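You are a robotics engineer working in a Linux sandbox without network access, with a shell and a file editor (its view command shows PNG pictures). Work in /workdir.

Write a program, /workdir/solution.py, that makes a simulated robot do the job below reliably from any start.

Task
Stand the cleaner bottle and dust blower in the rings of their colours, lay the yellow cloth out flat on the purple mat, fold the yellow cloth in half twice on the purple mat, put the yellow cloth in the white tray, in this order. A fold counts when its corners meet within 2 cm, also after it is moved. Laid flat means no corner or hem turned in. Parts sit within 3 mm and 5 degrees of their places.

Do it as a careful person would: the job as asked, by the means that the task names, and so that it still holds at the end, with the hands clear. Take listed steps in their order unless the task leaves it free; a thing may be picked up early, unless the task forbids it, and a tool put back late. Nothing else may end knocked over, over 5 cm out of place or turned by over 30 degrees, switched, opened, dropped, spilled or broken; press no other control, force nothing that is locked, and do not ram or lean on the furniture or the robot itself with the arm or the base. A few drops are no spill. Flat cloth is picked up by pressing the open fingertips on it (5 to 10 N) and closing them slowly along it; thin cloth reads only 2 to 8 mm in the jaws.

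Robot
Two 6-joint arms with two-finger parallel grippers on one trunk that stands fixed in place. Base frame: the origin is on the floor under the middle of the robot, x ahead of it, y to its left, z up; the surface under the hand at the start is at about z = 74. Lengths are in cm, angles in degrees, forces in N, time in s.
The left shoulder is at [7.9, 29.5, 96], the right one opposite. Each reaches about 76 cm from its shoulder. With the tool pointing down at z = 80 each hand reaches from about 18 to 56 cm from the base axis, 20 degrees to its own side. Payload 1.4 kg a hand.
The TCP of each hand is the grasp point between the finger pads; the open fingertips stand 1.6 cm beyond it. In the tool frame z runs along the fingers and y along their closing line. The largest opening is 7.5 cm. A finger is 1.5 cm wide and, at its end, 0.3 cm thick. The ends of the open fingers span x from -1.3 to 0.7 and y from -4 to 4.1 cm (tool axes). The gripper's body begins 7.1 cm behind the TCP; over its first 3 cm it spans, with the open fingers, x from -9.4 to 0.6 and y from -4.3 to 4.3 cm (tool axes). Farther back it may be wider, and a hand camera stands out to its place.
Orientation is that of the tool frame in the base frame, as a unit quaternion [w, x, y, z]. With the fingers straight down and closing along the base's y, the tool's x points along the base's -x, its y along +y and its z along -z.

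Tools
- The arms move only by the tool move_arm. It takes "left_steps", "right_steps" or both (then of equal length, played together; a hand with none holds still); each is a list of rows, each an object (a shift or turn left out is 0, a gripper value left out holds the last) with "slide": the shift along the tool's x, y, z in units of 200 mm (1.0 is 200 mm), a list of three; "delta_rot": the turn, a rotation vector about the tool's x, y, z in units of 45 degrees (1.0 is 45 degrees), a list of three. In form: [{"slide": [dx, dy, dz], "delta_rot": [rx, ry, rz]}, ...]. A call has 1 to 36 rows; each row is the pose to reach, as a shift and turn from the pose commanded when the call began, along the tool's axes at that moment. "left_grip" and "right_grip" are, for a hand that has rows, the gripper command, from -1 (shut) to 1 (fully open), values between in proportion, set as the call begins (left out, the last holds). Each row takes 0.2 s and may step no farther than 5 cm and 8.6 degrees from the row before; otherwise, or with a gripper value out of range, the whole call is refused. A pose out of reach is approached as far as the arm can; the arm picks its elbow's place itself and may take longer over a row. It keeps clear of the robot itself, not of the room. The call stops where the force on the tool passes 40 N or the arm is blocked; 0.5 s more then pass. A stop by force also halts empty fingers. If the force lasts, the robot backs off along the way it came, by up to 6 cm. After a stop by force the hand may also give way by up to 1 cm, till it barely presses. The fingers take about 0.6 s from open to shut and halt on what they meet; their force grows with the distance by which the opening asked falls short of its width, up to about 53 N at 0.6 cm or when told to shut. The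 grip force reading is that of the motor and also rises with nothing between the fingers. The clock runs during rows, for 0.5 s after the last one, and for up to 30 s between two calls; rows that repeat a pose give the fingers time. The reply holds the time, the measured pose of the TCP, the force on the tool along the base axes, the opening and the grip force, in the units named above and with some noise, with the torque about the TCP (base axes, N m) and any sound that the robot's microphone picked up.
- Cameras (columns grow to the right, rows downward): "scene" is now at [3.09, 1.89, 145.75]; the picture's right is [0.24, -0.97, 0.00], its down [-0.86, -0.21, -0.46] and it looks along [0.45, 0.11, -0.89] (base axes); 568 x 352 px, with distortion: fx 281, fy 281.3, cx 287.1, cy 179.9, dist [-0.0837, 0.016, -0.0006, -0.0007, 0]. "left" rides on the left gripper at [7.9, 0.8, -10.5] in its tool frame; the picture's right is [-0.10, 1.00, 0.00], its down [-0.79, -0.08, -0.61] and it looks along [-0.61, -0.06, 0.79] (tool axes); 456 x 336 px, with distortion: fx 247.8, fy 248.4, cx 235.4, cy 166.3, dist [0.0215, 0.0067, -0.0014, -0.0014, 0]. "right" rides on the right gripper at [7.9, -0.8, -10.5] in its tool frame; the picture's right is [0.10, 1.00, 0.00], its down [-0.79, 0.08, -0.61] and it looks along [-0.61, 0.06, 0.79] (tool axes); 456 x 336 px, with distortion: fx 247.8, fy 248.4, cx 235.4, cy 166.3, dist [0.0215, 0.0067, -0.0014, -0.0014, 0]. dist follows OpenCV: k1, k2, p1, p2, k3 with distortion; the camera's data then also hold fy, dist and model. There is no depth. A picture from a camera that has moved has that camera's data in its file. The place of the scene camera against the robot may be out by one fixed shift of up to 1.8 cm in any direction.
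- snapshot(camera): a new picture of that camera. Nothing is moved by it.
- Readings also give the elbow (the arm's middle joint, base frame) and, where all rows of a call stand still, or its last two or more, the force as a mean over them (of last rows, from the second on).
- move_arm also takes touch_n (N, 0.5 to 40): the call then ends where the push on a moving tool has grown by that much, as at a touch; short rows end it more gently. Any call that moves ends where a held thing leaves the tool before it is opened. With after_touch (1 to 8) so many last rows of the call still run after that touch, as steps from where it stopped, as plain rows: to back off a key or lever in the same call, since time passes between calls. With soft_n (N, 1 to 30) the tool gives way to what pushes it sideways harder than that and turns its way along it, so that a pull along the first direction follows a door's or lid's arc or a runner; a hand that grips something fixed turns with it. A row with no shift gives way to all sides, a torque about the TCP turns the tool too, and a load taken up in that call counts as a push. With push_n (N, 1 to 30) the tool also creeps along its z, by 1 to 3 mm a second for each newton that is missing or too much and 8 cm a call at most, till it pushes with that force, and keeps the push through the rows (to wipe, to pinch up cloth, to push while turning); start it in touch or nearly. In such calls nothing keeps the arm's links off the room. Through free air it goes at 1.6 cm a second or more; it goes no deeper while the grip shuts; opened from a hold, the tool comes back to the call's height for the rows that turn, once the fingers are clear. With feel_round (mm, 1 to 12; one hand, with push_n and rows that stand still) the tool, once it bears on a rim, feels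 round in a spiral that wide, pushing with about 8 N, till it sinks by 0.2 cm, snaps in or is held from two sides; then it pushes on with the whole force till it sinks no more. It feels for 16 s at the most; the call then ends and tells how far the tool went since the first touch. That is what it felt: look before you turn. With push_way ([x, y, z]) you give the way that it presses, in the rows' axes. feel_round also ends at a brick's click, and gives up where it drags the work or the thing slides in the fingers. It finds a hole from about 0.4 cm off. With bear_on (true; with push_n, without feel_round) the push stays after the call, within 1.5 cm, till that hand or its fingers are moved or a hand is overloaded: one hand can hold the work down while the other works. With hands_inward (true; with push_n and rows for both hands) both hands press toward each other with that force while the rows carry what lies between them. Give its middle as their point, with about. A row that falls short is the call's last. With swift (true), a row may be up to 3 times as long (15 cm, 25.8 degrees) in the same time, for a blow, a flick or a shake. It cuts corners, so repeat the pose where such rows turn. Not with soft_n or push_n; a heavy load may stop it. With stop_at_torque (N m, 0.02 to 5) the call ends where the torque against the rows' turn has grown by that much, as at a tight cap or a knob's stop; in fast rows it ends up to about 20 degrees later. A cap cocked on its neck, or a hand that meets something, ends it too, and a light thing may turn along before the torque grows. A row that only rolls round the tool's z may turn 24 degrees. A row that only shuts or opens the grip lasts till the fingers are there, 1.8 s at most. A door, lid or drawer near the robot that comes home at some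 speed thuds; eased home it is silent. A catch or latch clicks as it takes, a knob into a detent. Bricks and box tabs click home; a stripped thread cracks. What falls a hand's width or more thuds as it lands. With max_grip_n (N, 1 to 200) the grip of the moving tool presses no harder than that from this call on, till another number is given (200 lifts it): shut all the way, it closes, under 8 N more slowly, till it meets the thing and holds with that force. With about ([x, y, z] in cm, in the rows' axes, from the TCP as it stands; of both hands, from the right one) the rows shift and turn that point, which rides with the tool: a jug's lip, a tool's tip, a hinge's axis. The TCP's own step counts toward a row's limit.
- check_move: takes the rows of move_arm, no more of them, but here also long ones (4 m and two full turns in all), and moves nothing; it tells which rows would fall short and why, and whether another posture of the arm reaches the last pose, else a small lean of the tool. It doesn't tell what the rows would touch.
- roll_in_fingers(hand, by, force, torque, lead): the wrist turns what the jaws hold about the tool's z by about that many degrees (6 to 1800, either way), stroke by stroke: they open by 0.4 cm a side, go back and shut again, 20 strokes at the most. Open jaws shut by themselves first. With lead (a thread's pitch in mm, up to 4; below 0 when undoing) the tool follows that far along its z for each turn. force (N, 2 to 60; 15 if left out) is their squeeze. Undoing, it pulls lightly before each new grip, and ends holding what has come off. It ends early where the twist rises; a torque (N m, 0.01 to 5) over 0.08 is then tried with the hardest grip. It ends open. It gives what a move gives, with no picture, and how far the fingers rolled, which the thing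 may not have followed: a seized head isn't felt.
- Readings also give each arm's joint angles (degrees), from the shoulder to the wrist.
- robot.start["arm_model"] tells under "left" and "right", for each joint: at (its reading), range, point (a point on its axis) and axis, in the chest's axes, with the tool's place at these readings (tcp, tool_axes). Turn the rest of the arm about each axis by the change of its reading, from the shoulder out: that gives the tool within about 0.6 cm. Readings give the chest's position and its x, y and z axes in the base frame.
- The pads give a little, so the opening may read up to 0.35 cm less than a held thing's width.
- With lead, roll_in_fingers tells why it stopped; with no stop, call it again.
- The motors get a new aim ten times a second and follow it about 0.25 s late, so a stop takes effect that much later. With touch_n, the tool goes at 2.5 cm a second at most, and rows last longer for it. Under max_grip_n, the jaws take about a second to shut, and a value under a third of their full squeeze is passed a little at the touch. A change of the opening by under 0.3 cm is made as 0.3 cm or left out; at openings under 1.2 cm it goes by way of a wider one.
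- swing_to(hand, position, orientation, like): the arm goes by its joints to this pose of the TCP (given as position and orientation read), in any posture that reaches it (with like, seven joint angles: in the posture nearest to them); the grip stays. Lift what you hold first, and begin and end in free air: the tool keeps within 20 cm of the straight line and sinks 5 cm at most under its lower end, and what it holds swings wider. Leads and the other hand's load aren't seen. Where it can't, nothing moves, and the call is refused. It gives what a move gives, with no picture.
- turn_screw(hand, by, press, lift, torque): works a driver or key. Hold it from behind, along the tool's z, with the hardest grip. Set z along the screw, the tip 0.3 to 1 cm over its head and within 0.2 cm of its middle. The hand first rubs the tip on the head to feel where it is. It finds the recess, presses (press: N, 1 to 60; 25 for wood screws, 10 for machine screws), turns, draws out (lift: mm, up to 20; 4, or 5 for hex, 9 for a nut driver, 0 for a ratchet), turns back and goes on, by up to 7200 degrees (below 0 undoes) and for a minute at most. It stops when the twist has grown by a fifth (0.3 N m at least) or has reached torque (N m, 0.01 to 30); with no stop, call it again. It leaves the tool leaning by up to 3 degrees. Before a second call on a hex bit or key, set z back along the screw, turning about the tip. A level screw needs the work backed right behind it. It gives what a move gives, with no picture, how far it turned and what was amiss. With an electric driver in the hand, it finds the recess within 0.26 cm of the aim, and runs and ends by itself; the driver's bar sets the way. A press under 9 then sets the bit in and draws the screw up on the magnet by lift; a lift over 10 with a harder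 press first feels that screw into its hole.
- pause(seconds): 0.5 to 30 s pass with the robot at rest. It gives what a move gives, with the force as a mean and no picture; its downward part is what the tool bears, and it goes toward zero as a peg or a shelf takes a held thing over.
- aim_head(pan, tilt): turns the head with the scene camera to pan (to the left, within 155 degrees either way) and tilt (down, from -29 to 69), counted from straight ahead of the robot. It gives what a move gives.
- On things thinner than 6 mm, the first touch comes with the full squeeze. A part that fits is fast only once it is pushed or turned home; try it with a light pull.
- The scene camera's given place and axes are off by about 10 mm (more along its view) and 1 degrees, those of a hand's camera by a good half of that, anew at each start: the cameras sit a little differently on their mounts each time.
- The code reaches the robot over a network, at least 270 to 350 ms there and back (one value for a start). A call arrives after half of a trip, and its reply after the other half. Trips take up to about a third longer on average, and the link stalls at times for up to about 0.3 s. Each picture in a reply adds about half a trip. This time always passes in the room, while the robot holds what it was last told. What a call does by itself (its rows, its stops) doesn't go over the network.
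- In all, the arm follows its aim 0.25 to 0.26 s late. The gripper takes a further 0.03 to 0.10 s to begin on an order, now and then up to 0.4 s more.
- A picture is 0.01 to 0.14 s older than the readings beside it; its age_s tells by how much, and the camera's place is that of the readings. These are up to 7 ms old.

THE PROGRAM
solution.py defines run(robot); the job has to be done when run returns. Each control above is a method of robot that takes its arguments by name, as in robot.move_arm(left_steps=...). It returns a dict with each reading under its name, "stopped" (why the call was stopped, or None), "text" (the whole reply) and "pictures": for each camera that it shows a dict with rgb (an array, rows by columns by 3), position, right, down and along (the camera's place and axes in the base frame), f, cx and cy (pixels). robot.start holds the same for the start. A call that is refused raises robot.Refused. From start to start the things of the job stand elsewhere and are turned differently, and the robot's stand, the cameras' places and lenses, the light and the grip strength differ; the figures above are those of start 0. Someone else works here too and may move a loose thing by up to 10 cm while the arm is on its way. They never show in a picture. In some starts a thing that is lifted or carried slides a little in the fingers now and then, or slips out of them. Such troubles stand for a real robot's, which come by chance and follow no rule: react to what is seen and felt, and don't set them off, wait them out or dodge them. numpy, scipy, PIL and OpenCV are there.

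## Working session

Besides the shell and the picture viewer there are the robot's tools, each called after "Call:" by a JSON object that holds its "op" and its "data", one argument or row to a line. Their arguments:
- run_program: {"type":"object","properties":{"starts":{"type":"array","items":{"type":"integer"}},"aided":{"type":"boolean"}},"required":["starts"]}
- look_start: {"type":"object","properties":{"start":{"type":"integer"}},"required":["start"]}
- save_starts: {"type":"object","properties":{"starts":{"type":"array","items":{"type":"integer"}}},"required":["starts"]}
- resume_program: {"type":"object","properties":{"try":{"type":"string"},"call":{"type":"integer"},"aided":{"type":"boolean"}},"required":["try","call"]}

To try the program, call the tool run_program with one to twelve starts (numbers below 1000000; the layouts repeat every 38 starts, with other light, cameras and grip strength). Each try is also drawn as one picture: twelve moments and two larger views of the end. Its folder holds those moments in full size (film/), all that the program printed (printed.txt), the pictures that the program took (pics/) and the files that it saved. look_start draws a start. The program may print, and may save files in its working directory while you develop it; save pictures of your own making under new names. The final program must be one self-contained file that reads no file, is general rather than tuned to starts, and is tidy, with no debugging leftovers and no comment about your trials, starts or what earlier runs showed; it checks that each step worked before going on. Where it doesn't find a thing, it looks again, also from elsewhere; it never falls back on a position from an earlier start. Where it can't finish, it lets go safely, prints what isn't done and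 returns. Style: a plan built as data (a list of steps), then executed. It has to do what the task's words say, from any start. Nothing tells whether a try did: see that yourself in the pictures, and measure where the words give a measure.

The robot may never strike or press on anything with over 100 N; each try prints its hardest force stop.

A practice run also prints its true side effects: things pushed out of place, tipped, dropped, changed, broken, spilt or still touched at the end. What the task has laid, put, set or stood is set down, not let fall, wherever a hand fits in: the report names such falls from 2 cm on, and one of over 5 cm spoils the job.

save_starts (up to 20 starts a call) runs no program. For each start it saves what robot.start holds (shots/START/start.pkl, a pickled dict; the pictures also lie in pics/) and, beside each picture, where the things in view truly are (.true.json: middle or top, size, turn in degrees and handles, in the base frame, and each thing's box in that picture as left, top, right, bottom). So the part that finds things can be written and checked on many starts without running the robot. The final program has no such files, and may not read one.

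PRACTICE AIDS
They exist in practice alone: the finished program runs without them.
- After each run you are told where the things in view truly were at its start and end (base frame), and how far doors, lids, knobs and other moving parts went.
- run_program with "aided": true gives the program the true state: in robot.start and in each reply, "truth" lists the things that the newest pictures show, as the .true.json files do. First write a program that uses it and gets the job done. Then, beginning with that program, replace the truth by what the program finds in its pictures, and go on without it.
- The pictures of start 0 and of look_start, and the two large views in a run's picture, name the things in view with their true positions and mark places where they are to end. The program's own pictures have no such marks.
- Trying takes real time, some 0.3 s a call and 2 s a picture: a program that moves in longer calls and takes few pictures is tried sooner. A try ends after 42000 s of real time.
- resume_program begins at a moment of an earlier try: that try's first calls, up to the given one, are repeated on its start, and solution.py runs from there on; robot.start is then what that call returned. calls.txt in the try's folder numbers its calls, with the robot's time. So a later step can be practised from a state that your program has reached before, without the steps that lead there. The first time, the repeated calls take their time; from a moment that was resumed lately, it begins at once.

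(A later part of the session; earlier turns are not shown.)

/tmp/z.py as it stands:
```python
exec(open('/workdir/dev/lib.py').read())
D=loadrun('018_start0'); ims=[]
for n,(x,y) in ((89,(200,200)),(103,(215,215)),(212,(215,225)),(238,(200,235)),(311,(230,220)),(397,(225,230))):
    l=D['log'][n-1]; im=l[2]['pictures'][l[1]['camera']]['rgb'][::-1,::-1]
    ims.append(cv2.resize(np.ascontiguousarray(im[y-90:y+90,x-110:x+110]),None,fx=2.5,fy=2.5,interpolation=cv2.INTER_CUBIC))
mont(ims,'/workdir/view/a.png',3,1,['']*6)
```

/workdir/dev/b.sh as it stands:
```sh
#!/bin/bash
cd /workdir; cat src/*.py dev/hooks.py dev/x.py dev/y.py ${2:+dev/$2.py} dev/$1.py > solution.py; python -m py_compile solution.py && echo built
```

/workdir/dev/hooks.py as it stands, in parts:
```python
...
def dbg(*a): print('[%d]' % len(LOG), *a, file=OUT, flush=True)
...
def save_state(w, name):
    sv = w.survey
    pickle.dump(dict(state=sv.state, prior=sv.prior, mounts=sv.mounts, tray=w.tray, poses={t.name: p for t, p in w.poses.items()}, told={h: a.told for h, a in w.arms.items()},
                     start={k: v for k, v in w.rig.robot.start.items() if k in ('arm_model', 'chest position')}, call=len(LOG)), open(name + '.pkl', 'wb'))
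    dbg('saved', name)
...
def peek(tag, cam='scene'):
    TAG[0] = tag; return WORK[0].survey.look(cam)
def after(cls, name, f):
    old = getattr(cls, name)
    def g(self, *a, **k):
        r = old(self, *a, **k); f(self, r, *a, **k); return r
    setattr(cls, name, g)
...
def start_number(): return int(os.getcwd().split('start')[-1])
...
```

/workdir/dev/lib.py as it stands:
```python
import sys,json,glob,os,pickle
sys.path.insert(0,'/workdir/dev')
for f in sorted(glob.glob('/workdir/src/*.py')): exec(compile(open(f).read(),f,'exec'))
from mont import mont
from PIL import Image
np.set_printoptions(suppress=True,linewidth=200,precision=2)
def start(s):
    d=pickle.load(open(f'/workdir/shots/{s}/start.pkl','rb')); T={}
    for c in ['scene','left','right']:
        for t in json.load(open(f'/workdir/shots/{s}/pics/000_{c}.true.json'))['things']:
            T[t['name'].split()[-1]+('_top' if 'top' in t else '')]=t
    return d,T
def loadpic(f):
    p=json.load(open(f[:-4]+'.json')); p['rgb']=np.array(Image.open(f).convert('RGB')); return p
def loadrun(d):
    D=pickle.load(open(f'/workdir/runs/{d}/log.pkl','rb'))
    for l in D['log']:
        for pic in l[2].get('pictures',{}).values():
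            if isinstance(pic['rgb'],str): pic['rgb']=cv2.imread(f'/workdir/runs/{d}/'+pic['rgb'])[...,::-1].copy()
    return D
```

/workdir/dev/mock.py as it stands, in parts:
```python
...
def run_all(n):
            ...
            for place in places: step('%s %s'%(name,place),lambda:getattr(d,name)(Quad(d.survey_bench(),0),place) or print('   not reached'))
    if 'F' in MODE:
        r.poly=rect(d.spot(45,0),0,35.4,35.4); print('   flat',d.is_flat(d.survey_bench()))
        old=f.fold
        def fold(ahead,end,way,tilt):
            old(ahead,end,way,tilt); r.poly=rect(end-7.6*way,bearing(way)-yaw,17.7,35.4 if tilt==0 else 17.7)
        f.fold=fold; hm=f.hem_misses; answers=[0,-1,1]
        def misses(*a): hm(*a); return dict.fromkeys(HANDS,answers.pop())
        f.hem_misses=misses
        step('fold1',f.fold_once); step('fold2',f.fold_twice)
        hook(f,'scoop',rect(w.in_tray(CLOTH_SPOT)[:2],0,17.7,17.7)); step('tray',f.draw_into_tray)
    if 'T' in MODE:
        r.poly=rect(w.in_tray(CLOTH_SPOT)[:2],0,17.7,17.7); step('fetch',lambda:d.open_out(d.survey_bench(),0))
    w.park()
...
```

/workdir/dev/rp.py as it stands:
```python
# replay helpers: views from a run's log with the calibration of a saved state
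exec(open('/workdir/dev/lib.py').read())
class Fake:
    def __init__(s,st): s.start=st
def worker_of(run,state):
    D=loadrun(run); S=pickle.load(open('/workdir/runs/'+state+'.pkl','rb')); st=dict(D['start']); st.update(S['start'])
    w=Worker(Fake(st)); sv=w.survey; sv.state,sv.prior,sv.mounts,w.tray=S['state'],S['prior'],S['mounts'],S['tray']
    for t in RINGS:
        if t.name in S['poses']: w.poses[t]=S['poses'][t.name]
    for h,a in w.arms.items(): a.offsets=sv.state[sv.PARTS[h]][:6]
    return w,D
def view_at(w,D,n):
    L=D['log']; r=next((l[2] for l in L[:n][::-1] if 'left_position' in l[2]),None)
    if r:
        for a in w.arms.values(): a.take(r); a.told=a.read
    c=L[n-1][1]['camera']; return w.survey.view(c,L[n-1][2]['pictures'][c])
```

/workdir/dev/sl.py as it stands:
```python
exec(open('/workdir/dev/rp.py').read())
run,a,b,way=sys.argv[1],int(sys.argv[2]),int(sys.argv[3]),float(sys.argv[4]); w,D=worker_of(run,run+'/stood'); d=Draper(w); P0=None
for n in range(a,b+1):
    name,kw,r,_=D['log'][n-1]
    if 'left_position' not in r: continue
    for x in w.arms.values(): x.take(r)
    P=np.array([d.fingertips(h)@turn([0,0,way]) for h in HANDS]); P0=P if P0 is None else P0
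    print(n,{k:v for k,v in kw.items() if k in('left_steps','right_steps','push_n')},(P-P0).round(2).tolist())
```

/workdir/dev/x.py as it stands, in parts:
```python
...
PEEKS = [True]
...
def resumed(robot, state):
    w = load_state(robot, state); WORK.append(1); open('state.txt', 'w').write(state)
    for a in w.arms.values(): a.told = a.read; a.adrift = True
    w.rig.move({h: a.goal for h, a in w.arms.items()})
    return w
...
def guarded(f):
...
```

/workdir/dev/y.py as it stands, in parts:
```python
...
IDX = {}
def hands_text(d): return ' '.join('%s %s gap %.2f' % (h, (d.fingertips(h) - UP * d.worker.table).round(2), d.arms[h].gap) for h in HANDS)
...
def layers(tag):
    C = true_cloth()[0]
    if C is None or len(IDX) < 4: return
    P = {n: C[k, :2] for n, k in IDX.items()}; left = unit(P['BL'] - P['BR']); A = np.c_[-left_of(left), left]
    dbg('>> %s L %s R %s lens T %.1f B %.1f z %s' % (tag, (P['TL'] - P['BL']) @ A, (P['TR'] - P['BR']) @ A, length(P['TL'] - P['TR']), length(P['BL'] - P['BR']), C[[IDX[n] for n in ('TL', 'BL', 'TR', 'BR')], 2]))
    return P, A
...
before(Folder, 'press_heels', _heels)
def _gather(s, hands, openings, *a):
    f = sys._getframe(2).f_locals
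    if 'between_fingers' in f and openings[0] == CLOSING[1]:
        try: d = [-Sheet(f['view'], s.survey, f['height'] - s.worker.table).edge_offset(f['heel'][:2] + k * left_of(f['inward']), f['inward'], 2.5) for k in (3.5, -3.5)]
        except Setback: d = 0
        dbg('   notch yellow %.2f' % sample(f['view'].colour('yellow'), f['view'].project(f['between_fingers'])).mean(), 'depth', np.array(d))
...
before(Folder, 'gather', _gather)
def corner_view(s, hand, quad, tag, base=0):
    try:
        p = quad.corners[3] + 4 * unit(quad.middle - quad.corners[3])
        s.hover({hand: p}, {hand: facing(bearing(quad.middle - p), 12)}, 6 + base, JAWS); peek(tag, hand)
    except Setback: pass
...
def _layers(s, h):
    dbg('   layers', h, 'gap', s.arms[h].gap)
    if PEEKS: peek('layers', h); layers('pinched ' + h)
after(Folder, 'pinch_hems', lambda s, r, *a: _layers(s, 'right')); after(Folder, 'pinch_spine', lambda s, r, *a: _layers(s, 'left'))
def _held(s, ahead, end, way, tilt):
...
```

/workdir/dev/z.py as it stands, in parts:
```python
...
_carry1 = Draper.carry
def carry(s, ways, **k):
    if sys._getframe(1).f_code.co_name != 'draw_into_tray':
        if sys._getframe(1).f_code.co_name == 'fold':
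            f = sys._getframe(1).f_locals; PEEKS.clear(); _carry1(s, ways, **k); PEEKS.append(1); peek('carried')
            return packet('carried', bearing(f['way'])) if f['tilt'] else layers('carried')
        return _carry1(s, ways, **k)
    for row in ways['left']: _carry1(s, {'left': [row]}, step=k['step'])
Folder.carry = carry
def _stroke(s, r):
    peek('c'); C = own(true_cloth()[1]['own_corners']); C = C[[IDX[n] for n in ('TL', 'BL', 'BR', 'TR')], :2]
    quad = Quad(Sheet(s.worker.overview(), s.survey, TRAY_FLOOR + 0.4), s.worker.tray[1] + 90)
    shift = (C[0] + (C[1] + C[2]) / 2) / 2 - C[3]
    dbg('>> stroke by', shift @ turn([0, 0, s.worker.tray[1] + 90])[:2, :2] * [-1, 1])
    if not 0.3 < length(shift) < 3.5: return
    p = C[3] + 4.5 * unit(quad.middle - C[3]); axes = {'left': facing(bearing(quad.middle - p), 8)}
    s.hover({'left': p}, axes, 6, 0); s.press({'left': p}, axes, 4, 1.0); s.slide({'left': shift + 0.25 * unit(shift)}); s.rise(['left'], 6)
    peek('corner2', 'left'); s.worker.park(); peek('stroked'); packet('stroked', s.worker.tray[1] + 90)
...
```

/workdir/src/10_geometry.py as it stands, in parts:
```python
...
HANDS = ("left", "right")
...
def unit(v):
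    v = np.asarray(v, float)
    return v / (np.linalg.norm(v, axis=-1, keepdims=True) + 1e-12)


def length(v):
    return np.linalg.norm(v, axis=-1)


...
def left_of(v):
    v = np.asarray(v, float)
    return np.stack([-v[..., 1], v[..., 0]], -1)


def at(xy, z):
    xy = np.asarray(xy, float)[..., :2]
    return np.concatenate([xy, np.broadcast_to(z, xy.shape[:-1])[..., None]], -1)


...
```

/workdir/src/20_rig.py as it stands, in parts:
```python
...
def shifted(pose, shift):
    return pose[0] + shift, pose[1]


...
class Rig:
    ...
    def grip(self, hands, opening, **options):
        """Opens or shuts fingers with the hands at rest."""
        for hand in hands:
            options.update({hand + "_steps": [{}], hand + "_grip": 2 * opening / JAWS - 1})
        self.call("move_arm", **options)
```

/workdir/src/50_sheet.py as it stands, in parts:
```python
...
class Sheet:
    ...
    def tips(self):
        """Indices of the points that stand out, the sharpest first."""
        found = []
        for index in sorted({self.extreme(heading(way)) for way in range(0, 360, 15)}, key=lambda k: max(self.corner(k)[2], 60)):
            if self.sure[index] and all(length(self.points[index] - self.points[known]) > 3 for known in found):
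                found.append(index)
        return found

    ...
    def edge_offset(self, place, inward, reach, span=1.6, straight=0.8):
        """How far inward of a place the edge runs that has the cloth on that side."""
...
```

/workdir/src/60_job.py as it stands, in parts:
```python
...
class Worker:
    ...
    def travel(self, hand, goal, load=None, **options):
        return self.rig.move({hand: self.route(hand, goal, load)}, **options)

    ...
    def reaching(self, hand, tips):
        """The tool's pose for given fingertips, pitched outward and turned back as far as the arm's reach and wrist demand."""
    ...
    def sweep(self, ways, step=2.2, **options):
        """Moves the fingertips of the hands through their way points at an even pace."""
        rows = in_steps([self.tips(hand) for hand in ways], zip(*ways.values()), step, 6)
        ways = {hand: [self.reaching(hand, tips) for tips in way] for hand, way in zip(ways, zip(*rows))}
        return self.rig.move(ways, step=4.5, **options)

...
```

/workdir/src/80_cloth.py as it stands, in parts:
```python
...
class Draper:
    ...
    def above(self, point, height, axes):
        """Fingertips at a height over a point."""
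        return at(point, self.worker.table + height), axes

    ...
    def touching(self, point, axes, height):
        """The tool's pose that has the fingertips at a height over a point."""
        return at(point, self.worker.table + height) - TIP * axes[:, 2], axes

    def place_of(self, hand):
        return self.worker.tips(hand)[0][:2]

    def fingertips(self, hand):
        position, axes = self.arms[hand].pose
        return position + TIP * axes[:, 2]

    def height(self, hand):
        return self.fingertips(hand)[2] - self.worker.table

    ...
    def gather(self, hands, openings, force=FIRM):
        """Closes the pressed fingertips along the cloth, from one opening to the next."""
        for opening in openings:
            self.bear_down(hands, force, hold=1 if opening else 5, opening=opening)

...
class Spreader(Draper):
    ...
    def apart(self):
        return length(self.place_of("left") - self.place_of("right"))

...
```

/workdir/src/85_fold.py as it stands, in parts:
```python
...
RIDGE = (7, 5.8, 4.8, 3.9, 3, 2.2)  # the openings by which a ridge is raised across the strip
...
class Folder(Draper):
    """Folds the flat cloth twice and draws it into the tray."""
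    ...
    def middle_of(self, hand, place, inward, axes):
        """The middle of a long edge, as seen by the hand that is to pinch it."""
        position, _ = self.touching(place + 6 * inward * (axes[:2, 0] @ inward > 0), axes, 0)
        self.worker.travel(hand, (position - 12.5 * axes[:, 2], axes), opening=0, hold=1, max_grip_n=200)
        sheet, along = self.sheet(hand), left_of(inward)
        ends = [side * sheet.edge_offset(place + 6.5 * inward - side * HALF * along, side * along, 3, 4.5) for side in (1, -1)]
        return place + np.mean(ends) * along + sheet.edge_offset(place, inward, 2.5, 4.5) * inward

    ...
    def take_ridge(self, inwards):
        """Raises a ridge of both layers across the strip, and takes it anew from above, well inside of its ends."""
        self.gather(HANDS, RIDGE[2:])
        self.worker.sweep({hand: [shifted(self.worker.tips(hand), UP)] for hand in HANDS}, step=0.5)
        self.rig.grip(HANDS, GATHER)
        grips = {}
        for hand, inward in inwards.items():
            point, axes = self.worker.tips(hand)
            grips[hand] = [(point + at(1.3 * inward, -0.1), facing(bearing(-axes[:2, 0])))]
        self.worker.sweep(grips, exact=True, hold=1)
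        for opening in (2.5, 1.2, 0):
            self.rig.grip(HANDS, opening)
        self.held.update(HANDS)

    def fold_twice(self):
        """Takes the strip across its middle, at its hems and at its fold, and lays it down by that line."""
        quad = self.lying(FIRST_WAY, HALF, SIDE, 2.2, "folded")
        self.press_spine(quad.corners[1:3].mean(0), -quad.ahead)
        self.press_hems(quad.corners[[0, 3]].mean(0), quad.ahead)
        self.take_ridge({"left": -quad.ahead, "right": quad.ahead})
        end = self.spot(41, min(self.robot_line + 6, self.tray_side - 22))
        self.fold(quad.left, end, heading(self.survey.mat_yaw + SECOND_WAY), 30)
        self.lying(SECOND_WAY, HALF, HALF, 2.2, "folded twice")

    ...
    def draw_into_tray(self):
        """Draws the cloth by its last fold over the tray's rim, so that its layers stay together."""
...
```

```bash
cd /workdir && python - <<'E'
p='dev/y.py'; s=open(p).read()
a=s.index("def _gather(s"); b=s.index("def corner_view")
s=s[:a]+'''def _notch(s, r, camera='scene', *a):
    f = sys._getframe(2).f_locals
    if 'heel' in f:
        try: dbg('   notch %.2f sides' % (r.edge_offset(f['heel'][:2] + 3 * f['inward'], f['inward'], 5, 1.5, 0) + 3), np.array([r.edge_offset(f['heel'][:2] + k * left_of(f['inward']), f['inward'], 3) for k in (4.5, -4.5)]))
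        except Setback: pass
after(Folder, 'sheet', _notch)
def _ridge(s, r, hands, openings, *a):
    if PEEKS and openings[-1] == RIDGE[-1]: peek('tent', 'left'); peek('tent', 'right'); peek('tented'); layers('tented')
after(Folder, 'gather', _ridge)
'''+s[b:]
s=s.replace("after(Folder, 'pinch_hems', lambda s, r, *a: _layers(s, 'right')); after(Folder, 'pinch_spine', lambda s, r, *a: _layers(s, 'left'))","after(Folder, 'take_ridge', lambda s, r, *a: [_layers(s, h) for h in HANDS])")
s=s.replace("dbg('   layers', h, 'gap', s.arms[h].gap)","dbg('   layers', h, 'gap', s.arms[h].gap, 'h %.2f' % s.height(h))")
open(p,'w').write(s)
p='dev/z.py'; s=open(p).read()
s=s[:s.index("def _stroke")]
open(p,'w').write(s)
E
cat > dev/e99.py <<'E'
def go(robot):
    w = resumed(robot, '141_start%d/stood' % start_number()); d = Folder(w)
    IDX.update(eval(next(l for l in open('/workdir/runs/141_start%d/dbg.txt' % start_number()) if 'corners {' in l).split('corners')[1]))
    d.fold_twice(); save_state(w, 'packet'); d.draw_into_tray()
run = guarded(go)
E
bash dev/b.sh e99 z; sed -i "s/        f.hem_misses=misses/        f.hem_misses=misses; eo=Sheet.edge_offset; Sheet.edge_offset=lambda s,p,i,r,*a: 1 if r==5 else eo(s,p,i,r,*a)/" dev/mock.py; python dev/mock.py F 34 5 27 2 2>&1 | cut -c1-200
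```

```text
built
start 34 mat [54.6 -1.4] tray [-14.   38.3]
   reach True [41, 41]
   flat True
     park<overview<survey_bench<lying<match_hems<fold_once<step {'left free': '-0.4@11/16'}
   fold1 ok 112s
     take_ridge<fold_twice<step {'room': '-9.6@5/7'}
     grip<take_ridge<fold_twice<step {'room': '-9.6@0/1'}
     grip<take_ridge<fold_twice<step {'room': '-9.6@0/1'}
     grip<take_ridge<fold_twice<step {'room': '-9.6@0/1'}
     fold<fold<fold_twice<step {'room': '-9.3@0/22'}
     fold<fold<fold_twice<step {'room': '-8.2@12/28'}
     grip<fold<fold<fold_twice<step {'room': '-8.2@0/1'}
     fold<fold<fold_twice<step {'room': '-8.2@0/3'}
     rise<fold<fold<fold_twice<step {'room': '-8.2@1/4'}
     park<overview<survey_bench<lying<fold_twice<step {'room': '-5.4@0/16'}
   fold2 ok 63s
     grip<draw_into_tray<step {'left free': '-0.0@0/1'}
     draw_into_tray<step {'left free': '-0.2@0/6'}
   tray ok 35s
start 5 mat [59.6  3.6] tray [-14.   38.3]
   reach True [41, 41]
   flat True
     hover<match_hems<fold_once<step {'room': '-0.4@14/17'}
     press<match_hems<fold_once<step {'room': '-0.3@0/1'}
     press<match_hems<fold_once<step {'room': '-0.3@0/3'}
     bear_down<settle<press<match_hems<fold_once<step {'room': '-0.3@0/4'}
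     bear_down<settle<press<match_hems<fold_once<step {'room': '-0.3@0/4'}
     bear_down<slide<match_hems<fold_once<step {'room': '-0.3@0/3'}
     bear_down<slide<match_hems<fold_once<step {'room': '-0.3@0/1'}
     rise<match_hems<fold_once<step {'room': '-0.3@1/3'}
   fold1 ok 112s
     middle_of<press_spine<fold_twice<step {'left slack': '-7.2@25/27'}
   fold2 SETBACK the yellow cloth is not where it was seen
     grip<put_down<step {'left slack': '-7.2@0/1'}
     rise<put_down<step {'left slack': '-2.1@0/4'}
   tray SETBACK the yellow cloth does not lie folded twice on the mat
start 27 mat [54.6 -6.4] tray [-14.   38.3]
   reach True [42, 40]
   flat True
   fold1 ok 114s
     take_ridge<fold_twice<step {'room': '-9.5@5/7'}
     grip<take_ridge<fold_twice<step {'room': '-9.5@0/1'}
     grip<take_ridge<fold_twice<step {'room': '-9.5@0/1'}
     grip<take_ridge<fold_twice<step {'room': '-9.5@0/1'}
     fold<fold<fold_twice<step {'room': '-9.3@0/22'}
     fold<fold<fold_twice<step {'room': '-8.1@14/29'}
     grip<fold<fold<fold_twice<step {'room': '-8.1@0/1'}
     fold<fold<fold_twice<step {'room': '-8.1@0/3'}
     rise<fold<fold<fold_twice<step {'room': '-8.1@3/4'}
     park<overview<survey_bench<lying<fold_twice<step {'room': '-5.4@0/16'}
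   fold2 ok 63s
     grip<draw_into_tray<step {'left free': '-0.0@0/1'}
     draw_into_tray<step {'left free': '-0.2@0/6'}
   tray ok 35s
start 2 mat [49.6  8.6] tray [-14.   38.3]
   reach True [40, 42]
   flat True
     park<overview<survey_bench<lying<match_hems<fold_once<step {'left free': '-0.4@11/16'}
   fold1 ok 111s
     take_ridge<fold_twice<step {'room': '-9.6@5/7'}
     grip<take_ridge<fold_twice<step {'room': '-9.6@0/1'}
     grip<take_ridge<fold_twice<step {'room': '-9.6@0/1'}
     grip<take_ridge<fold_twice<step {'room': '-9.6@0/1'}
     fold<fold<fold_twice<step {'room': '-9.3@0/21'}
     fold<fold<fold_twice<step {'room': '-8.2@11/28'}
     grip<fold<fold<fold_twice<step {'room': '-8.2@0/1'}
     fold<fold<fold_twice<step {'room': '-8.2@0/3'}
     rise<fold<fold<fold_twice<step {'room': '-8.2@2/4'}
     park<overview<survey_bench<lying<fold_twice<step {'room': '-5.4@0/16'}
   fold2 ok 63s
     draw_into_tray<step {'left free': '-0.0@0/6'}
   tray ok 37s
```

```bash
cd /workdir && python - <<'E'
p='src/85_fold.py'; s=open(p).read()
a=s.index("        grips = {}\n"); b=s.index("        for opening in (2.5, 1.2, 0)")
s=s[:a]+'''        self.worker.sweep({hand: [shifted(self.worker.tips(hand), at(shift, 0))] for hand, shift in inwards.items()}, step=0.7, exact=True, hold=1)
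'''+s[b:]
s=s.replace('{"left": -quad.ahead, "right": quad.ahead}','{"left": -1.1 * quad.ahead, "right": 1.8 * quad.ahead}')
s=s.replace('''        position, _ = self.touching(place + 6 * inward * (axes[:2, 0] @ inward > 0), axes, 0)
        self.worker.travel(hand, (position - 12.5 * axes[:, 2], axes), opening=0, hold=1, max_grip_n=200)
''','''        tips = shifted(self.above(place + 6 * inward * (axes[:2, 0] @ inward > 0), 0, axes), -12.5 * axes[:, 2])
        self.worker.travel(hand, self.worker.reaching(hand, tips), opening=0, hold=1, max_grip_n=200)
''')
open(p,'w').write(s)
E
bash dev/b.sh e99 z; python dev/mock.py F 34 5 27 2 1 8 2>&1 | grep -v match_hems| cut -c1-200
```

```text
built
start 34 mat [54.6 -1.4] tray [-14.   38.3]
   reach True [41, 41]
   flat True
   fold1 ok 112s
   fold2 ok 64s
     grip<draw_into_tray<step {'left free': '-0.0@0/1'}
     draw_into_tray<step {'left free': '-0.2@0/6'}
   tray ok 35s
start 5 mat [59.6  3.6] tray [-14.   38.3]
   reach True [41, 41]
   flat True
   fold1 ok 112s
     take_ridge<fold_twice<step {'room': '-0.2@2/4'}
     grip<take_ridge<fold_twice<step {'room': '-0.2@0/1'}
     grip<take_ridge<fold_twice<step {'room': '-0.2@0/1'}
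     grip<take_ridge<fold_twice<step {'room': '-0.2@0/1'}
   fold2 ok 67s
   tray ok 36s
start 27 mat [54.6 -6.4] tray [-14.   38.3]
   reach True [42, 40]
   flat True
   fold1 ok 114s
   fold2 ok 64s
     grip<draw_into_tray<step {'left free': '-0.0@0/1'}
     draw_into_tray<step {'left free': '-0.2@0/6'}
   tray ok 35s
start 2 mat [49.6  8.6] tray [-14.   38.3]
   reach True [40, 42]
   flat True
   fold1 ok 111s
   fold2 ok 62s
     draw_into_tray<step {'left free': '-0.0@0/6'}
   tray ok 37s
start 1 mat [49.6 -1.4] tray [-14.   38.3]
   reach True [41, 41]
   flat True
   fold1 ok 112s
   fold2 ok 63s
     grip<draw_into_tray<step {'left free': '-0.0@0/1'}
     draw_into_tray<step {'left free': '-0.2@0/6'}
   tray ok 36s
start 8 mat [54.6  8.6] tray [-14.   38.3]
   reach True [40, 42]
   flat True
   fold1 ok 111s
   fold2 ok 62s
   tray ok 36s
```

Call:
{"op": "resume_program", "data": {
  "try": "141_start34",
  "call": 271,
  "aided": true
}}

```text
start 34: the program ran to its end; ended at 730 s after 79 calls; force stops 0; side effects: none; picture: runs/142_start34/film.png
truly, at the start (base frame, cm): blue screen cleaner bottle middle [40.5, 5.3, 81.2], turned 10.0 degrees; red dust blower middle [51.0, -4.6, 80.4], turned -152.0 degrees; yellow cloth middle [43.6, -36.0, 75.8], its own corners [[37.7, -33.3, 74.1], [38.3, -43.9, 74.2], [51.7, -34.0, 74.1], [43.3, -26.7, 74.1]], 27% lying open; purple mat top [54.6, -1.4, 74.0], turned -90.0 degrees; white tray top [36.8, 36.9, 74.4], turned -90.0 degrees; white tray middle [40.6, 36.9, 75.8], turned -90.0 degrees; red-taped hard disk middle [37.6, 64.8, 79.6], turned -90.0 degrees; disk holder middle [37.6, 64.8, 75.6], turned -90.0 degrees; hard disk middle [37.6, 78.2, 80.4], turned -90.0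 degrees; blue hold-down bar middle [37.6, 84.8, 86.1], turned -90.0 degrees
truly, at the end (base frame, cm): blue screen cleaner bottle middle [52.8, 41.9, 81.6], turned 59.0 degrees; red dust blower middle [53.0, 31.9, 80.8], turned -82.0 degrees; yellow cloth middle [37.6, 37.0, 74.8], its own corners [[28.2, 28.7, 74.9], [30.3, 28.7, 74.5], [29.1, 29.3, 74.5], [28.5, 29.1, 75.2]], 26% lying open; purple mat top [54.6, -1.4, 74.0], turned -90.0 degrees; white tray top [36.8, 36.9, 74.4], turned -90.0 degrees; white tray middle [40.6, 36.9, 75.8], turned -90.0 degrees; red-taped hard disk middle [37.6, 64.8, 79.6], turned -90.0 degrees; disk holder middle [37.6, 64.8, 75.6], turned -90.0 degrees
```

```bash
cd /workdir; grep -vE '^\[[0-9]+\]   <' runs/142_start34/dbg.txt | cut -c1-160 | head -70; python dev/tv.py x1.0 c5 mark 142_start34 press_hems tent tented layers carried folded_twice drawn corner
```

```text
[1] -- fold_twice () t=590
[2]    lying folded ang [104. 109.  99. 102.] tipsides [17.  35.2 16.8 35.2] sides [17.9 36.  17.3 35.6] ragged 0.6 blunt [0.8 0.4 0.3 0.5] mid [41.8  5.3] yaw 
[2] >> strip L [-1.37  1.46] R [0.5 0.2] lens T 35.3 B 34.0 z [0.2 0.7 0.6 0.5]
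[4]    middle left along 0.22 in 0.21 true along 0.74
[9]    pressed left off [ 0.15 -0.18] h 0.43
[11]    middle right along 0.60 in -0.11 true along -0.37
[16]    pressed right off [-0.18 -0.11] h 0.37
[18]    notch 0.55 sides [0.63 0.3 ]
[20]    hem miss 0.67 
[25]    pressed right off [-0.18  0.04] h 0.36
[27]    notch 1.87 sides [ 0.09 -0.13]
[34] >> tented L [-1.52  1.45] R [ 0.57 -0.01] lens T 31.0 B 29.5 z [0.1 0.5 0.4 0.2]
[40]    layers left gap 0.42 h 0.62
[41] >> pinched left L [-1.68  1.29] R [0.36 0.35] lens T 28.9 B 27.9 z [0.1 0.6 0.5 0.4]
[41]    layers right gap 0.46 h 0.82
[42] >> pinched right L [-1.68  1.29] R [0.36 0.35] lens T 28.9 B 27.9 z [0.1 0.6 0.5 0.4]
[44] >> carried max 3.41 (-0.0 0.0 7.3) (0.2 -1.6 8.0) (1.8 0.8 6.8) (3.1 0.2 7.4)
[46] >> carried max 4.04 (-0.0 0.0 0.2) (-0.1 -2.5 0.1) (1.4 1.2 0.4) (0.8 0.9 0.8)
[51]    lying folded twice ang [ 98. 109. 110. 101.] tipsides [16.8 16.7 16.8 17.3] sides [18.4 17.3 17.6 18.8] ragged 1.1 blunt [1.2 1.1 0.8 0.3] mid [47.2 -1.
[51] >> PACKET max 4.01 (-0.0 0.0 0.2) (-0.1 -2.5 0.1) (1.4 1.2 0.4) (0.8 0.9 0.8)
[51] saved packet
[51] -- draw_into_tray () t=681
[52]    lying folded twice ang [ 99. 110. 109. 101.] tipsides [16.8 16.7 16.8 17.3] sides [18.3 17.3 17.6 18.8] ragged 1.1 blunt [1.2 1.1 0.7 0.4] mid [47.2 -1.
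[52] >> PACKET max 4.01 (-0.0 0.0 0.2) (-0.1 -2.5 0.1) (1.4 1.2 0.4) (0.8 0.9 0.8)
[57]    pressed left off [-0.1  -0.17] h 1.22
[57]    slide left [39.  3.] by [ 2.5 -2.1]
[60]    scooped gap 0.32 tips in 3.3 h 0.9
[61] >> scooped max 4.01 (-0.0 0.0 0.2) (-0.1 -2.5 0.1) (1.7 1.1 0.4) (1.0 0.9 0.8)
[63] >> drawn max 2.52 (-0.0 0.0 0.2) (-0.2 -1.7 0.1) (1.4 0.2 0.5) (0.7 0.4 0.9)
[63]    margin left -0.9 at [36.72 17.28 79.01]
[65] >> drawn max 2.51 (-0.0 0.0 0.2) (0.5 -1.7 0.1) (1.1 0.7 0.5) (0.4 0.6 0.8)
[65]    margin left -0.5 at [36.71 20.78 79.26]
[67] >> drawn max 2.53 (-0.0 0.0 0.2) (0.8 -1.6 0.1) (0.9 0.9 0.5) (0.2 0.6 0.9)
[69] >> drawn max 2.72 (-0.0 0.0 0.9) (-0.1 -1.3 0.6) (0.8 0.9 1.4) (0.6 0.7 2.3)
[69]    margin left -1.0 at [36.63 42.62 76.41]
[71] >> drawn max 2.14 (-0.0 0.0 0.5) (0.6 -1.2 0.5) (0.6 0.9 0.9) (0.2 0.6 1.2)
[72]    margin left -0.5 at [36.62 44.02 78.11]
[76] == TRAY True max 2.14 (-0.2 0.5 1.2) (-0.7 0.5 0.9) (0.5 -1.2 0.5) (0.3 0.1 0.5) t=725
[76] >> TRAY max 2.14 (-0.0 0.0 0.5) (0.6 -1.2 0.5) (0.6 0.9 0.9) (0.2 0.6 1.2)
[79] == END t=729
```

View /workdir/view/a.png

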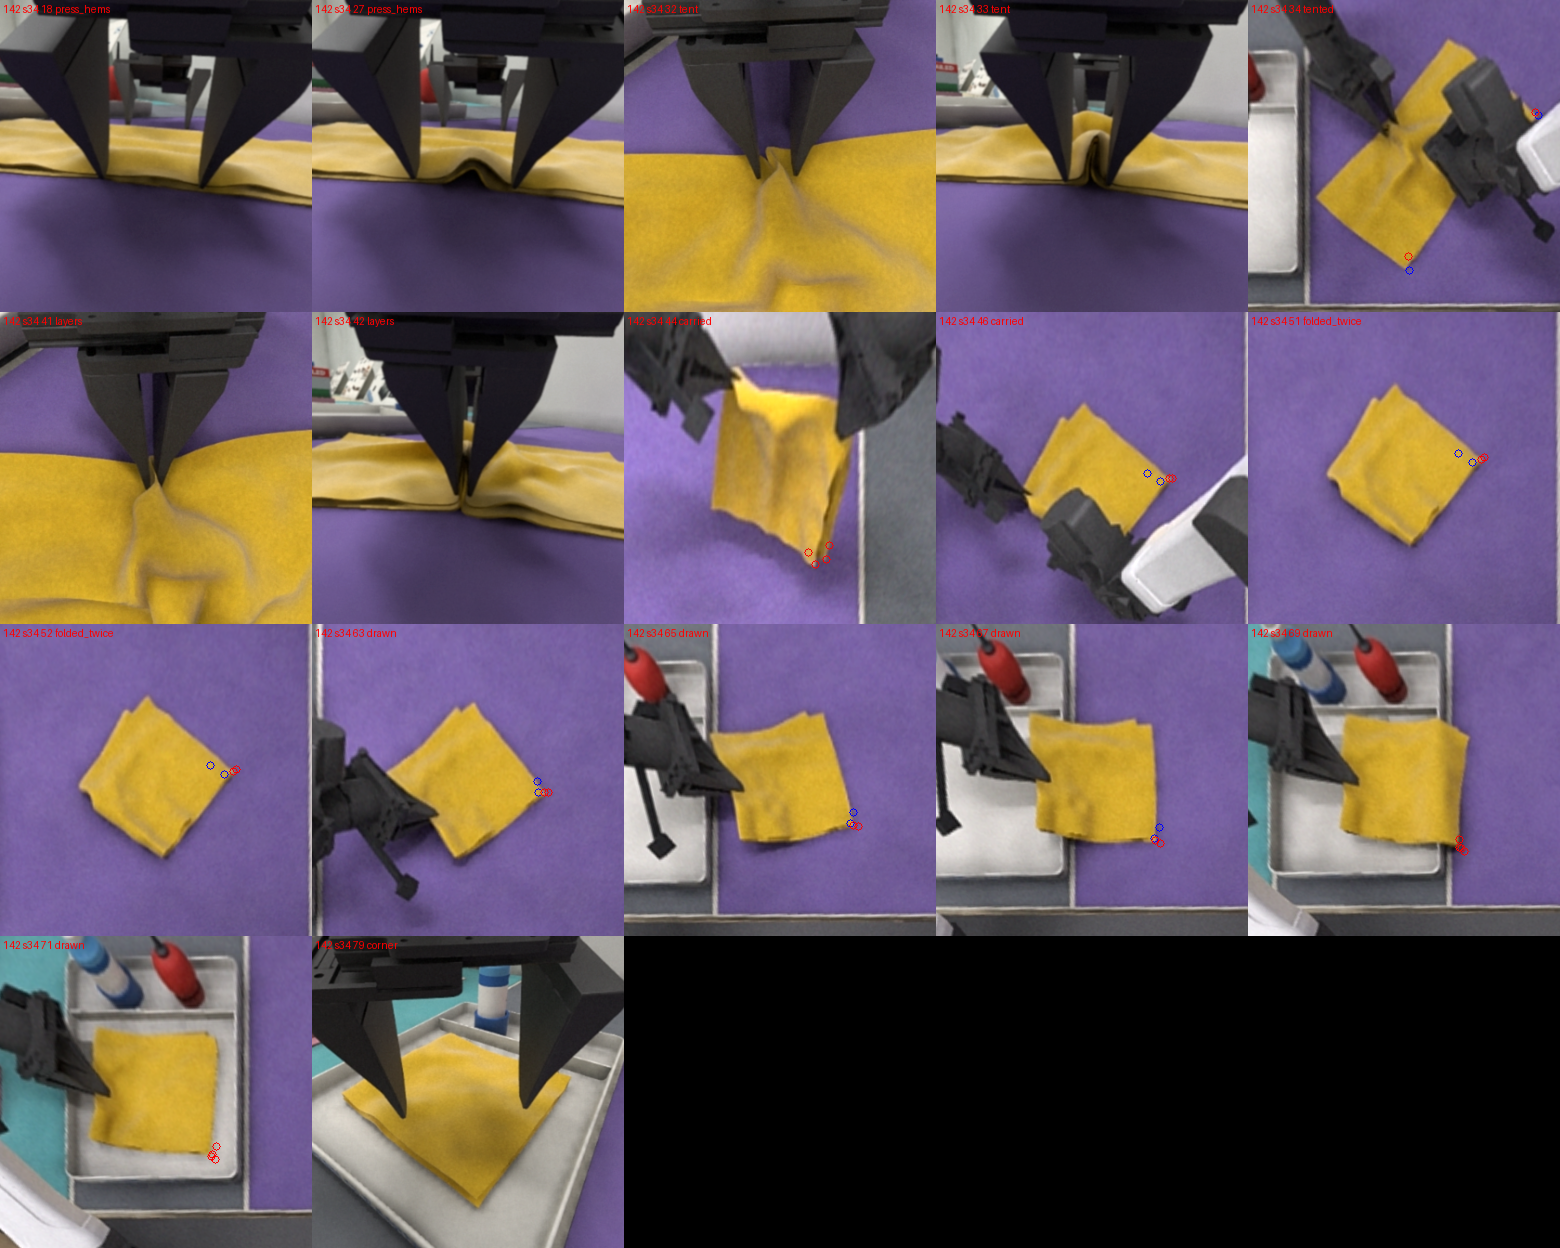

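```bash
cd /workdir && python dev/sl.py 142_start34 27 47 50; python - <<'E'
p='/workdir/src/85_fold.py'; s=open(p).read()
s=s.replace('''        for opening in (2.5, 1.2, 0):
            self.rig.grip(HANDS, opening)
        self.held.update(HANDS)
''','''        for opening in (2.5, 1.2, 0):
            self.rig.grip(HANDS, opening)
        self.held.update(HANDS)
        self.carry({hand: [shifted(self.worker.tips(hand), at(-1.2 * unit(shift), 1))] for hand, shift in inwards.items()}, step=0.6)
''')
s=s.replace("self.gather(HANDS, RIDGE[2:])","self.gather(HANDS, RIDGE[1:])")
open(p,'w').write(s)
p='/workdir/dev/z.py'; s=open(p).read()
s=s.replace("        return _carry1(s, ways, **k)\n","        PEEKS.clear(); _carry1(s, ways, **k); PEEKS.append(1); peek('taut', 'left'); return apart(s)\n").replace("PEEKS.append(1); peek('carried')","PEEKS.append(1); apart(s); peek('carried')")
s+="def apart(s): dbg('   apart told %.2f is %.2f' % (length(s.place_of('left') - s.place_of('right')), length((s.fingertips('left') - s.fingertips('right'))[:2])), hands_text(s))\n"
open(p,'w').write(s)
E
sed -i 's/; d.draw_into_tray()//' dev/e99.py; bash dev/b.sh e99 z
```

```text
built
Traceback (most recent call last):
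  File "/workdir/dev/sl.py", line 2, in <module>
    run,a,b,way=sys.argv[1],int(sys.argv[2]),int(sys.argv[3]),float(sys.argv[4]); w,D=worker_of(run,run+'/stood'); d=Draper(w); P0=None
                                                                                      ~~~~~~~~~^^^^^^^^^^^^^^^^^^
  File "<string>", line 6, in worker_of
FileNotFoundError: [Errno 2] No such file or directory: '/workdir/runs/142_start34/stood.pkl'
```

Call:
{"op": "resume_program", "data": {
  "try": "141_start34",
  "call": 271,
  "aided": true
}}

```text
start 34: the program ran to its end; ended at 672 s after 45 calls; force stops 0; side effects: none; picture: runs/143_start34/film.png
truly, at the start (base frame, cm): blue screen cleaner bottle middle [40.5, 5.3, 81.2], turned 10.0 degrees; red dust blower middle [51.0, -4.6, 80.4], turned -152.0 degrees; yellow cloth middle [43.6, -36.0, 75.8], its own corners [[37.7, -33.3, 74.1], [38.3, -43.9, 74.2], [51.7, -34.0, 74.1], [43.3, -26.7, 74.1]], 27% lying open; purple mat top [54.6, -1.4, 74.0], turned -90.0 degrees; white tray top [36.8, 36.9, 74.4], turned -90.0 degrees; white tray middle [40.6, 36.9, 75.8], turned -90.0 degrees; red-taped hard disk middle [37.6, 64.8, 79.6], turned -90.0 degrees; disk holder middle [37.6, 64.8, 75.6], turned -90.0 degrees; hard disk middle [37.6, 78.2, 80.4], turned -90.0 degrees; blue hold-down bar middle [37.6, 84.8, 86.1], turned -90.0 degrees
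truly, at the end (base frame, cm): blue screen cleaner bottle middle [52.8, 41.9, 81.6], turned 59.0 degrees; red dust blower middle [53.0, 31.9, 80.8], turned -82.0 degrees; yellow cloth middle [46.6, -1.7, 74.5], its own corners [[48.4, -14.0, 74.7], [48.2, -11.2, 74.2], [47.3, -13.0, 74.1], [47.9, -13.6, 75.1]], 26% lying open; purple mat top [54.6, -1.4, 74.0], turned -90.0 degrees; white tray top [36.8, 36.9, 74.4], turned -90.0 degrees; white tray middle [40.6, 36.9, 75.8], turned -90.0 degrees; red-taped hard disk middle [37.6, 64.8, 79.6], turned -90.0 degrees; disk holder middle [37.6, 64.8, 75.6], turned -90.0 degrees
```

```bash
cd /workdir; grep -vE '^\[[0-9]+\]   <' runs/143_start34/dbg.txt | cut -c1-160 | head -70; python dev/tv.py x1.2 c4 mark 143_start34 tent tented layers:left taut carried folded_twice
```

```text
[1] -- fold_twice () t=590
[2]    lying folded ang [104. 109. 100. 102.] tipsides [17.2 35.2 16.8 35. ] sides [17.9 36.1 17.3 35.5] ragged 0.5 blunt [0.8 0.4 0.3 0.5] mid [41.8  5.3] yaw 
[2] >> strip L [-1.37  1.46] R [0.5 0.2] lens T 35.3 B 34.0 z [0.2 0.7 0.6 0.5]
[4]    middle left along 0.21 in 0.25 true along 0.73
[9]    pressed left off [ 0.19 -0.14] h 0.43
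[11]    middle right along 0.61 in -0.07 true along -0.37
[16]    pressed right off [-0.13 -0.02] h 0.34
[18]    notch 2.74 sides [0.66 0.48]
[26] >> tented L [-1.37  1.6 ] R [0.64 0.05] lens T 31.2 B 29.6 z [0.1 0.6 0.4 0.3]
[34]    apart told 14.02 is 13.94 left [46.4   9.87  1.37] gap 0.28 right [36.96 -0.39  1.57] gap 0.44
[34]    layers left gap 0.28 h 1.37
[35] >> pinched left L [-1.76  1.22] R [0.36 0.49] lens T 28.5 B 27.6 z [0.1 0.6 0.8 0.6]
[35]    layers right gap 0.44 h 1.57
[36] >> pinched right L [-1.76  1.22] R [0.36 0.49] lens T 28.5 B 27.6 z [0.1 0.6 0.8 0.6]
[37]    apart told 15.62 is 14.27 left [62.68 -5.83 21.25] gap 0.28 right [ 54.41 -17.46  21.59] gap 0.44
[38] >> carried max 3.72 (-0.0 0.0 7.5) (0.0 -1.7 8.2) (2.0 -0.9 6.6) (3.3 -1.8 7.4)
[39]    apart told 15.62 is 14.29 left [45.36  7.35  1.28] gap 0.28 right [36.56 -3.91  2.04] gap 0.42
[40] >> carried max 2.85 (-0.0 0.0 0.1) (-0.3 -2.0 0.2) (1.5 0.2 0.7) (0.7 0.1 1.1)
[45]    lying folded twice ang [ 93. 118. 112.  98.] tipsides [17.3 16.6 16.6 17.5] sides [17.9 18.  17.5 17.8] ragged 0.7 blunt [0.2 1.  1.  0.2] mid [46.3 -1.
[45] >> PACKET max 2.85 (-0.0 0.0 0.1) (-0.3 -2.0 0.2) (1.5 0.2 0.7) (0.8 0.1 1.1)
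[45] saved packet
[45] == END t=672
```

View /workdir/view/a.png

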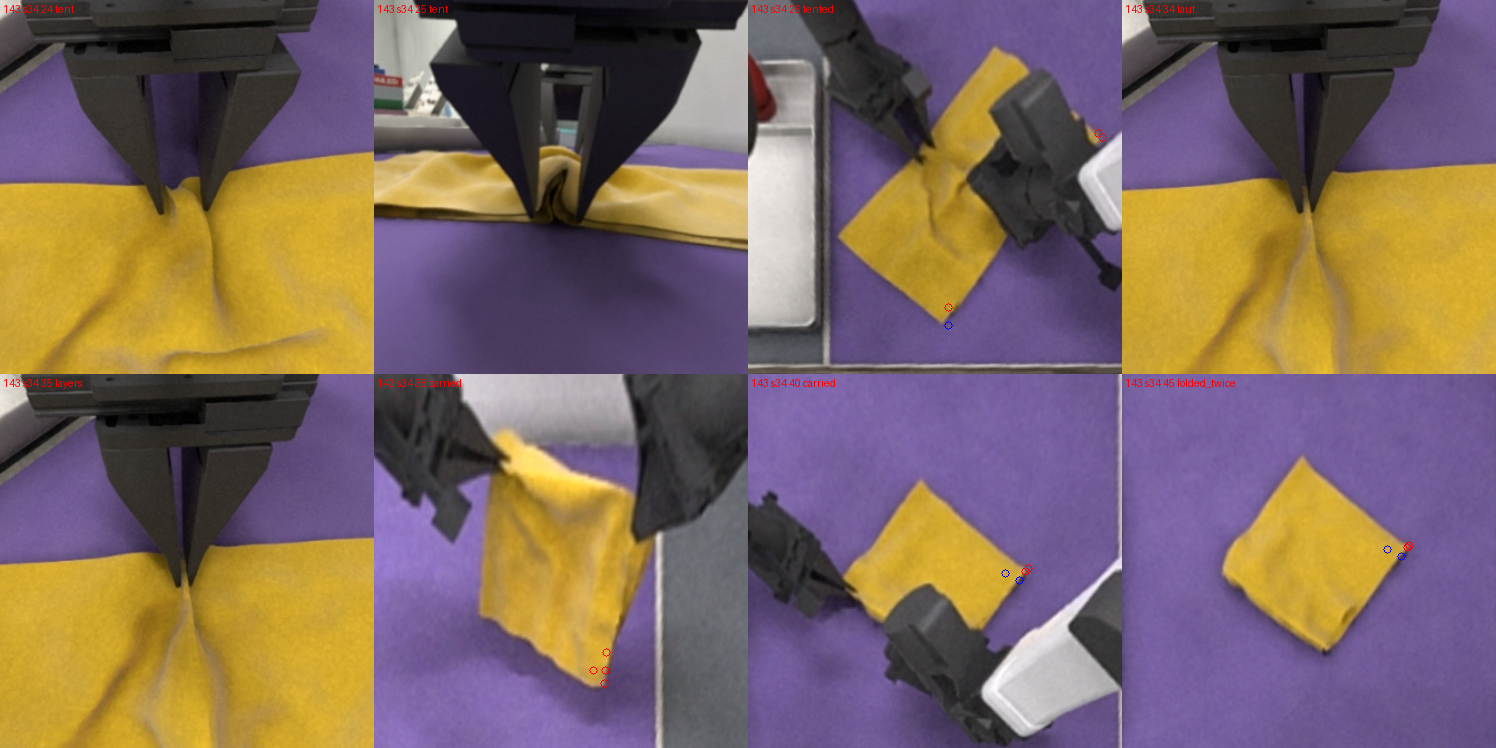

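```bash
cd /workdir && cat > dev/zi.py <<'E'
import sys,re,glob,numpy as np
R=[]
for r in sys.argv[1:]:
    txt=open(f'runs/{r}/dbg.txt').read()
    if '== FLAT' not in txt: continue
    txt=txt[:txt.index('\n',txt.index('== FLAT'))]
    pts=lambda s: np.array([[float(x) for x in q.split()] for q in re.findall(r'\(([-\d. ]+)\)',s)])
    F=pts(txt.split('\n')[-1])
    if len(F)<4: continue
    c=F.mean(0); names=['NF'[int(p[0]>c[0])]+'RL'[int(p[1]>c[1])] for p in F]
    sd=35.5-np.linalg.norm((F-np.roll(F,-1,0))[:,:2],axis=1); df=(sd+np.roll(sd,1))/2
    held=''.join(str(pts(l)[:,1].argmin()) if '<trail>' in l else 'r' for l in txt.split('\n') if '<trail>' in l or '<rough>' in l)
    print(r.ljust(12),' | '.join('%s z%.1f d%.1f%s'%(n,p[2],d,'*' if p[2]>1.15 or d>.9 else ' ') for n,p,d in zip(names,F,df)),held[1:]); R.append([p[2]>1.15 or d>.9 for p,d in zip(F,df)])
print(np.mean(R,0))
E
python dev/zi.py $(ls runs | grep -E '^(141|120|116|108)_')
```

```text
108_start3   FR z0.3 d0.8  | NR z0.1 d0.1  | NL z0.5 d1.3* | FL z2.7 d2.0* 
108_start5   FR z1.9 d1.0* | FL z0.1 d0.5  | NL z0.1 d0.3  | NR z1.4 d0.8* 
116_start12  FR z0.9 d0.6  | NR z0.3 d0.5  | NL z1.3 d0.4* | FL z0.5 d0.5  0rr
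116_start13  FR z0.1 d0.7  | NR z1.7 d0.6* | NL z0.2 d0.6  | FL z1.8 d0.6* 0r
116_start17  FR z1.4 d1.2* | FL z0.1 d0.5  | NL z0.1 d0.1  | NR z0.1 d0.8  0r
116_start27  FR z0.2 d0.5  | NR z0.1 d-0.1  | NL z0.1 d0.3  | FL z1.4 d0.9* 0r
116_start3   FR z0.1 d0.8  | NR z0.9 d0.8  | NL z0.1 d0.9* | FL z1.4 d0.9* 02020rr
116_start5   FL z0.1 d0.1  | FR z0.1 d-0.0  | NR z0.2 d0.0  | NL z1.2 d0.2* 1rr
116_start9   FR z0.2 d0.4  | FL z0.1 d0.4  | NL z0.1 d0.1  | NR z0.3 d0.1  0r
120_start0   FR z0.1 d-0.0  | NR z0.5 d0.1  | NL z0.3 d0.1  | FL z1.0 d-0.0  0rr
120_start10  FR z1.9 d1.3* | FL z1.6 d1.0* | NL z0.1 d0.3  | NR z0.1 d0.5  0r
120_start11  FL z0.4 d0.2  | FR z0.7 d0.2  | NR z0.7 d0.5  | NL z1.5 d0.5* 131r
120_start15  FR z0.6 d0.4  | FL z0.1 d0.2  | NL z0.1 d0.2  | NR z0.1 d0.4  0r0rr
120_start16  FR z0.2 d0.3  | FL z0.1 d0.2  | NL z0.2 d0.2  | NR z0.9 d0.3  0r
120_start18  FL z0.1 d0.5  | FR z0.1 d0.1  | NR z0.1 d0.4  | NL z1.3 d0.8* 1r
120_start19  NL z0.1 d0.4  | FL z0.1 d-0.1  | FR z0.3 d0.0  | NR z1.3 d0.5* 0r02r
120_start20  FR z0.1 d0.0  | FL z0.1 d0.1  | NL z0.1 d-0.2  | NR z0.1 d-0.2  0r
120_start22  FR z0.1 d0.5  | FL z0.1 d0.4  | NL z0.1 d0.1  | NR z0.7 d0.2  0r
120_start4   FR z1.0 d0.4  | NR z0.9 d0.3  | NL z0.3 d0.2  | FL z0.1 d0.3  0r0rr
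120_start6   FL z0.6 d0.6  | NL z1.0 d0.5  | NR z0.2 d0.3  | FR z0.5 d0.4  0r0rr02r2r13rr
141_start1   NR z0.1 d0.1  | FR z1.3 d0.8* | FL z0.6 d0.5  | NL z0.1 d-0.2  1rr1rr
141_start12  FR z0.6 d0.9  | FL z0.1 d2.0* | NL z0.1 d1.2* | NR z0.3 d0.1  0r
141_start21  NL z0.5 d0.8  | FL z1.4 d1.4* | FR z0.4 d0.9* | NR z0.7 d0.3  02rr
141_start25  NL z0.5 d0.3  | NR z0.1 d0.6  | FR z0.3 d0.5  | FL z0.1 d0.2  0rr0r0rr12r
141_start3   FR z0.3 d0.4  | NR z0.1 d0.3  | NL z0.6 d0.5  | FL z1.5 d0.7* 0r0r0rr
141_start31  NL z1.0 d1.1* | FL z1.8 d2.0* | FR z0.1 d1.1* | NR z0.8 d0.2  0r0r02r2rr
141_start34  FR z0.4 d0.5  | FL z0.1 d0.7  | NL z0.1 d0.2  | NR z0.1 d0.0  0r
141_start5   FL z0.1 d0.0  | FR z0.6 d0.1  | NR z0.5 d-0.1  | NL z0.1 d-0.1  1r
141_start8   NL z0.1 d0.6  | FL z0.5 d0.3  | FR z0.1 d0.9* | NR z1.6 d1.3* 0r0r0r02r
[0.13793103 0.20689655 0.24137931 0.37931034]
```

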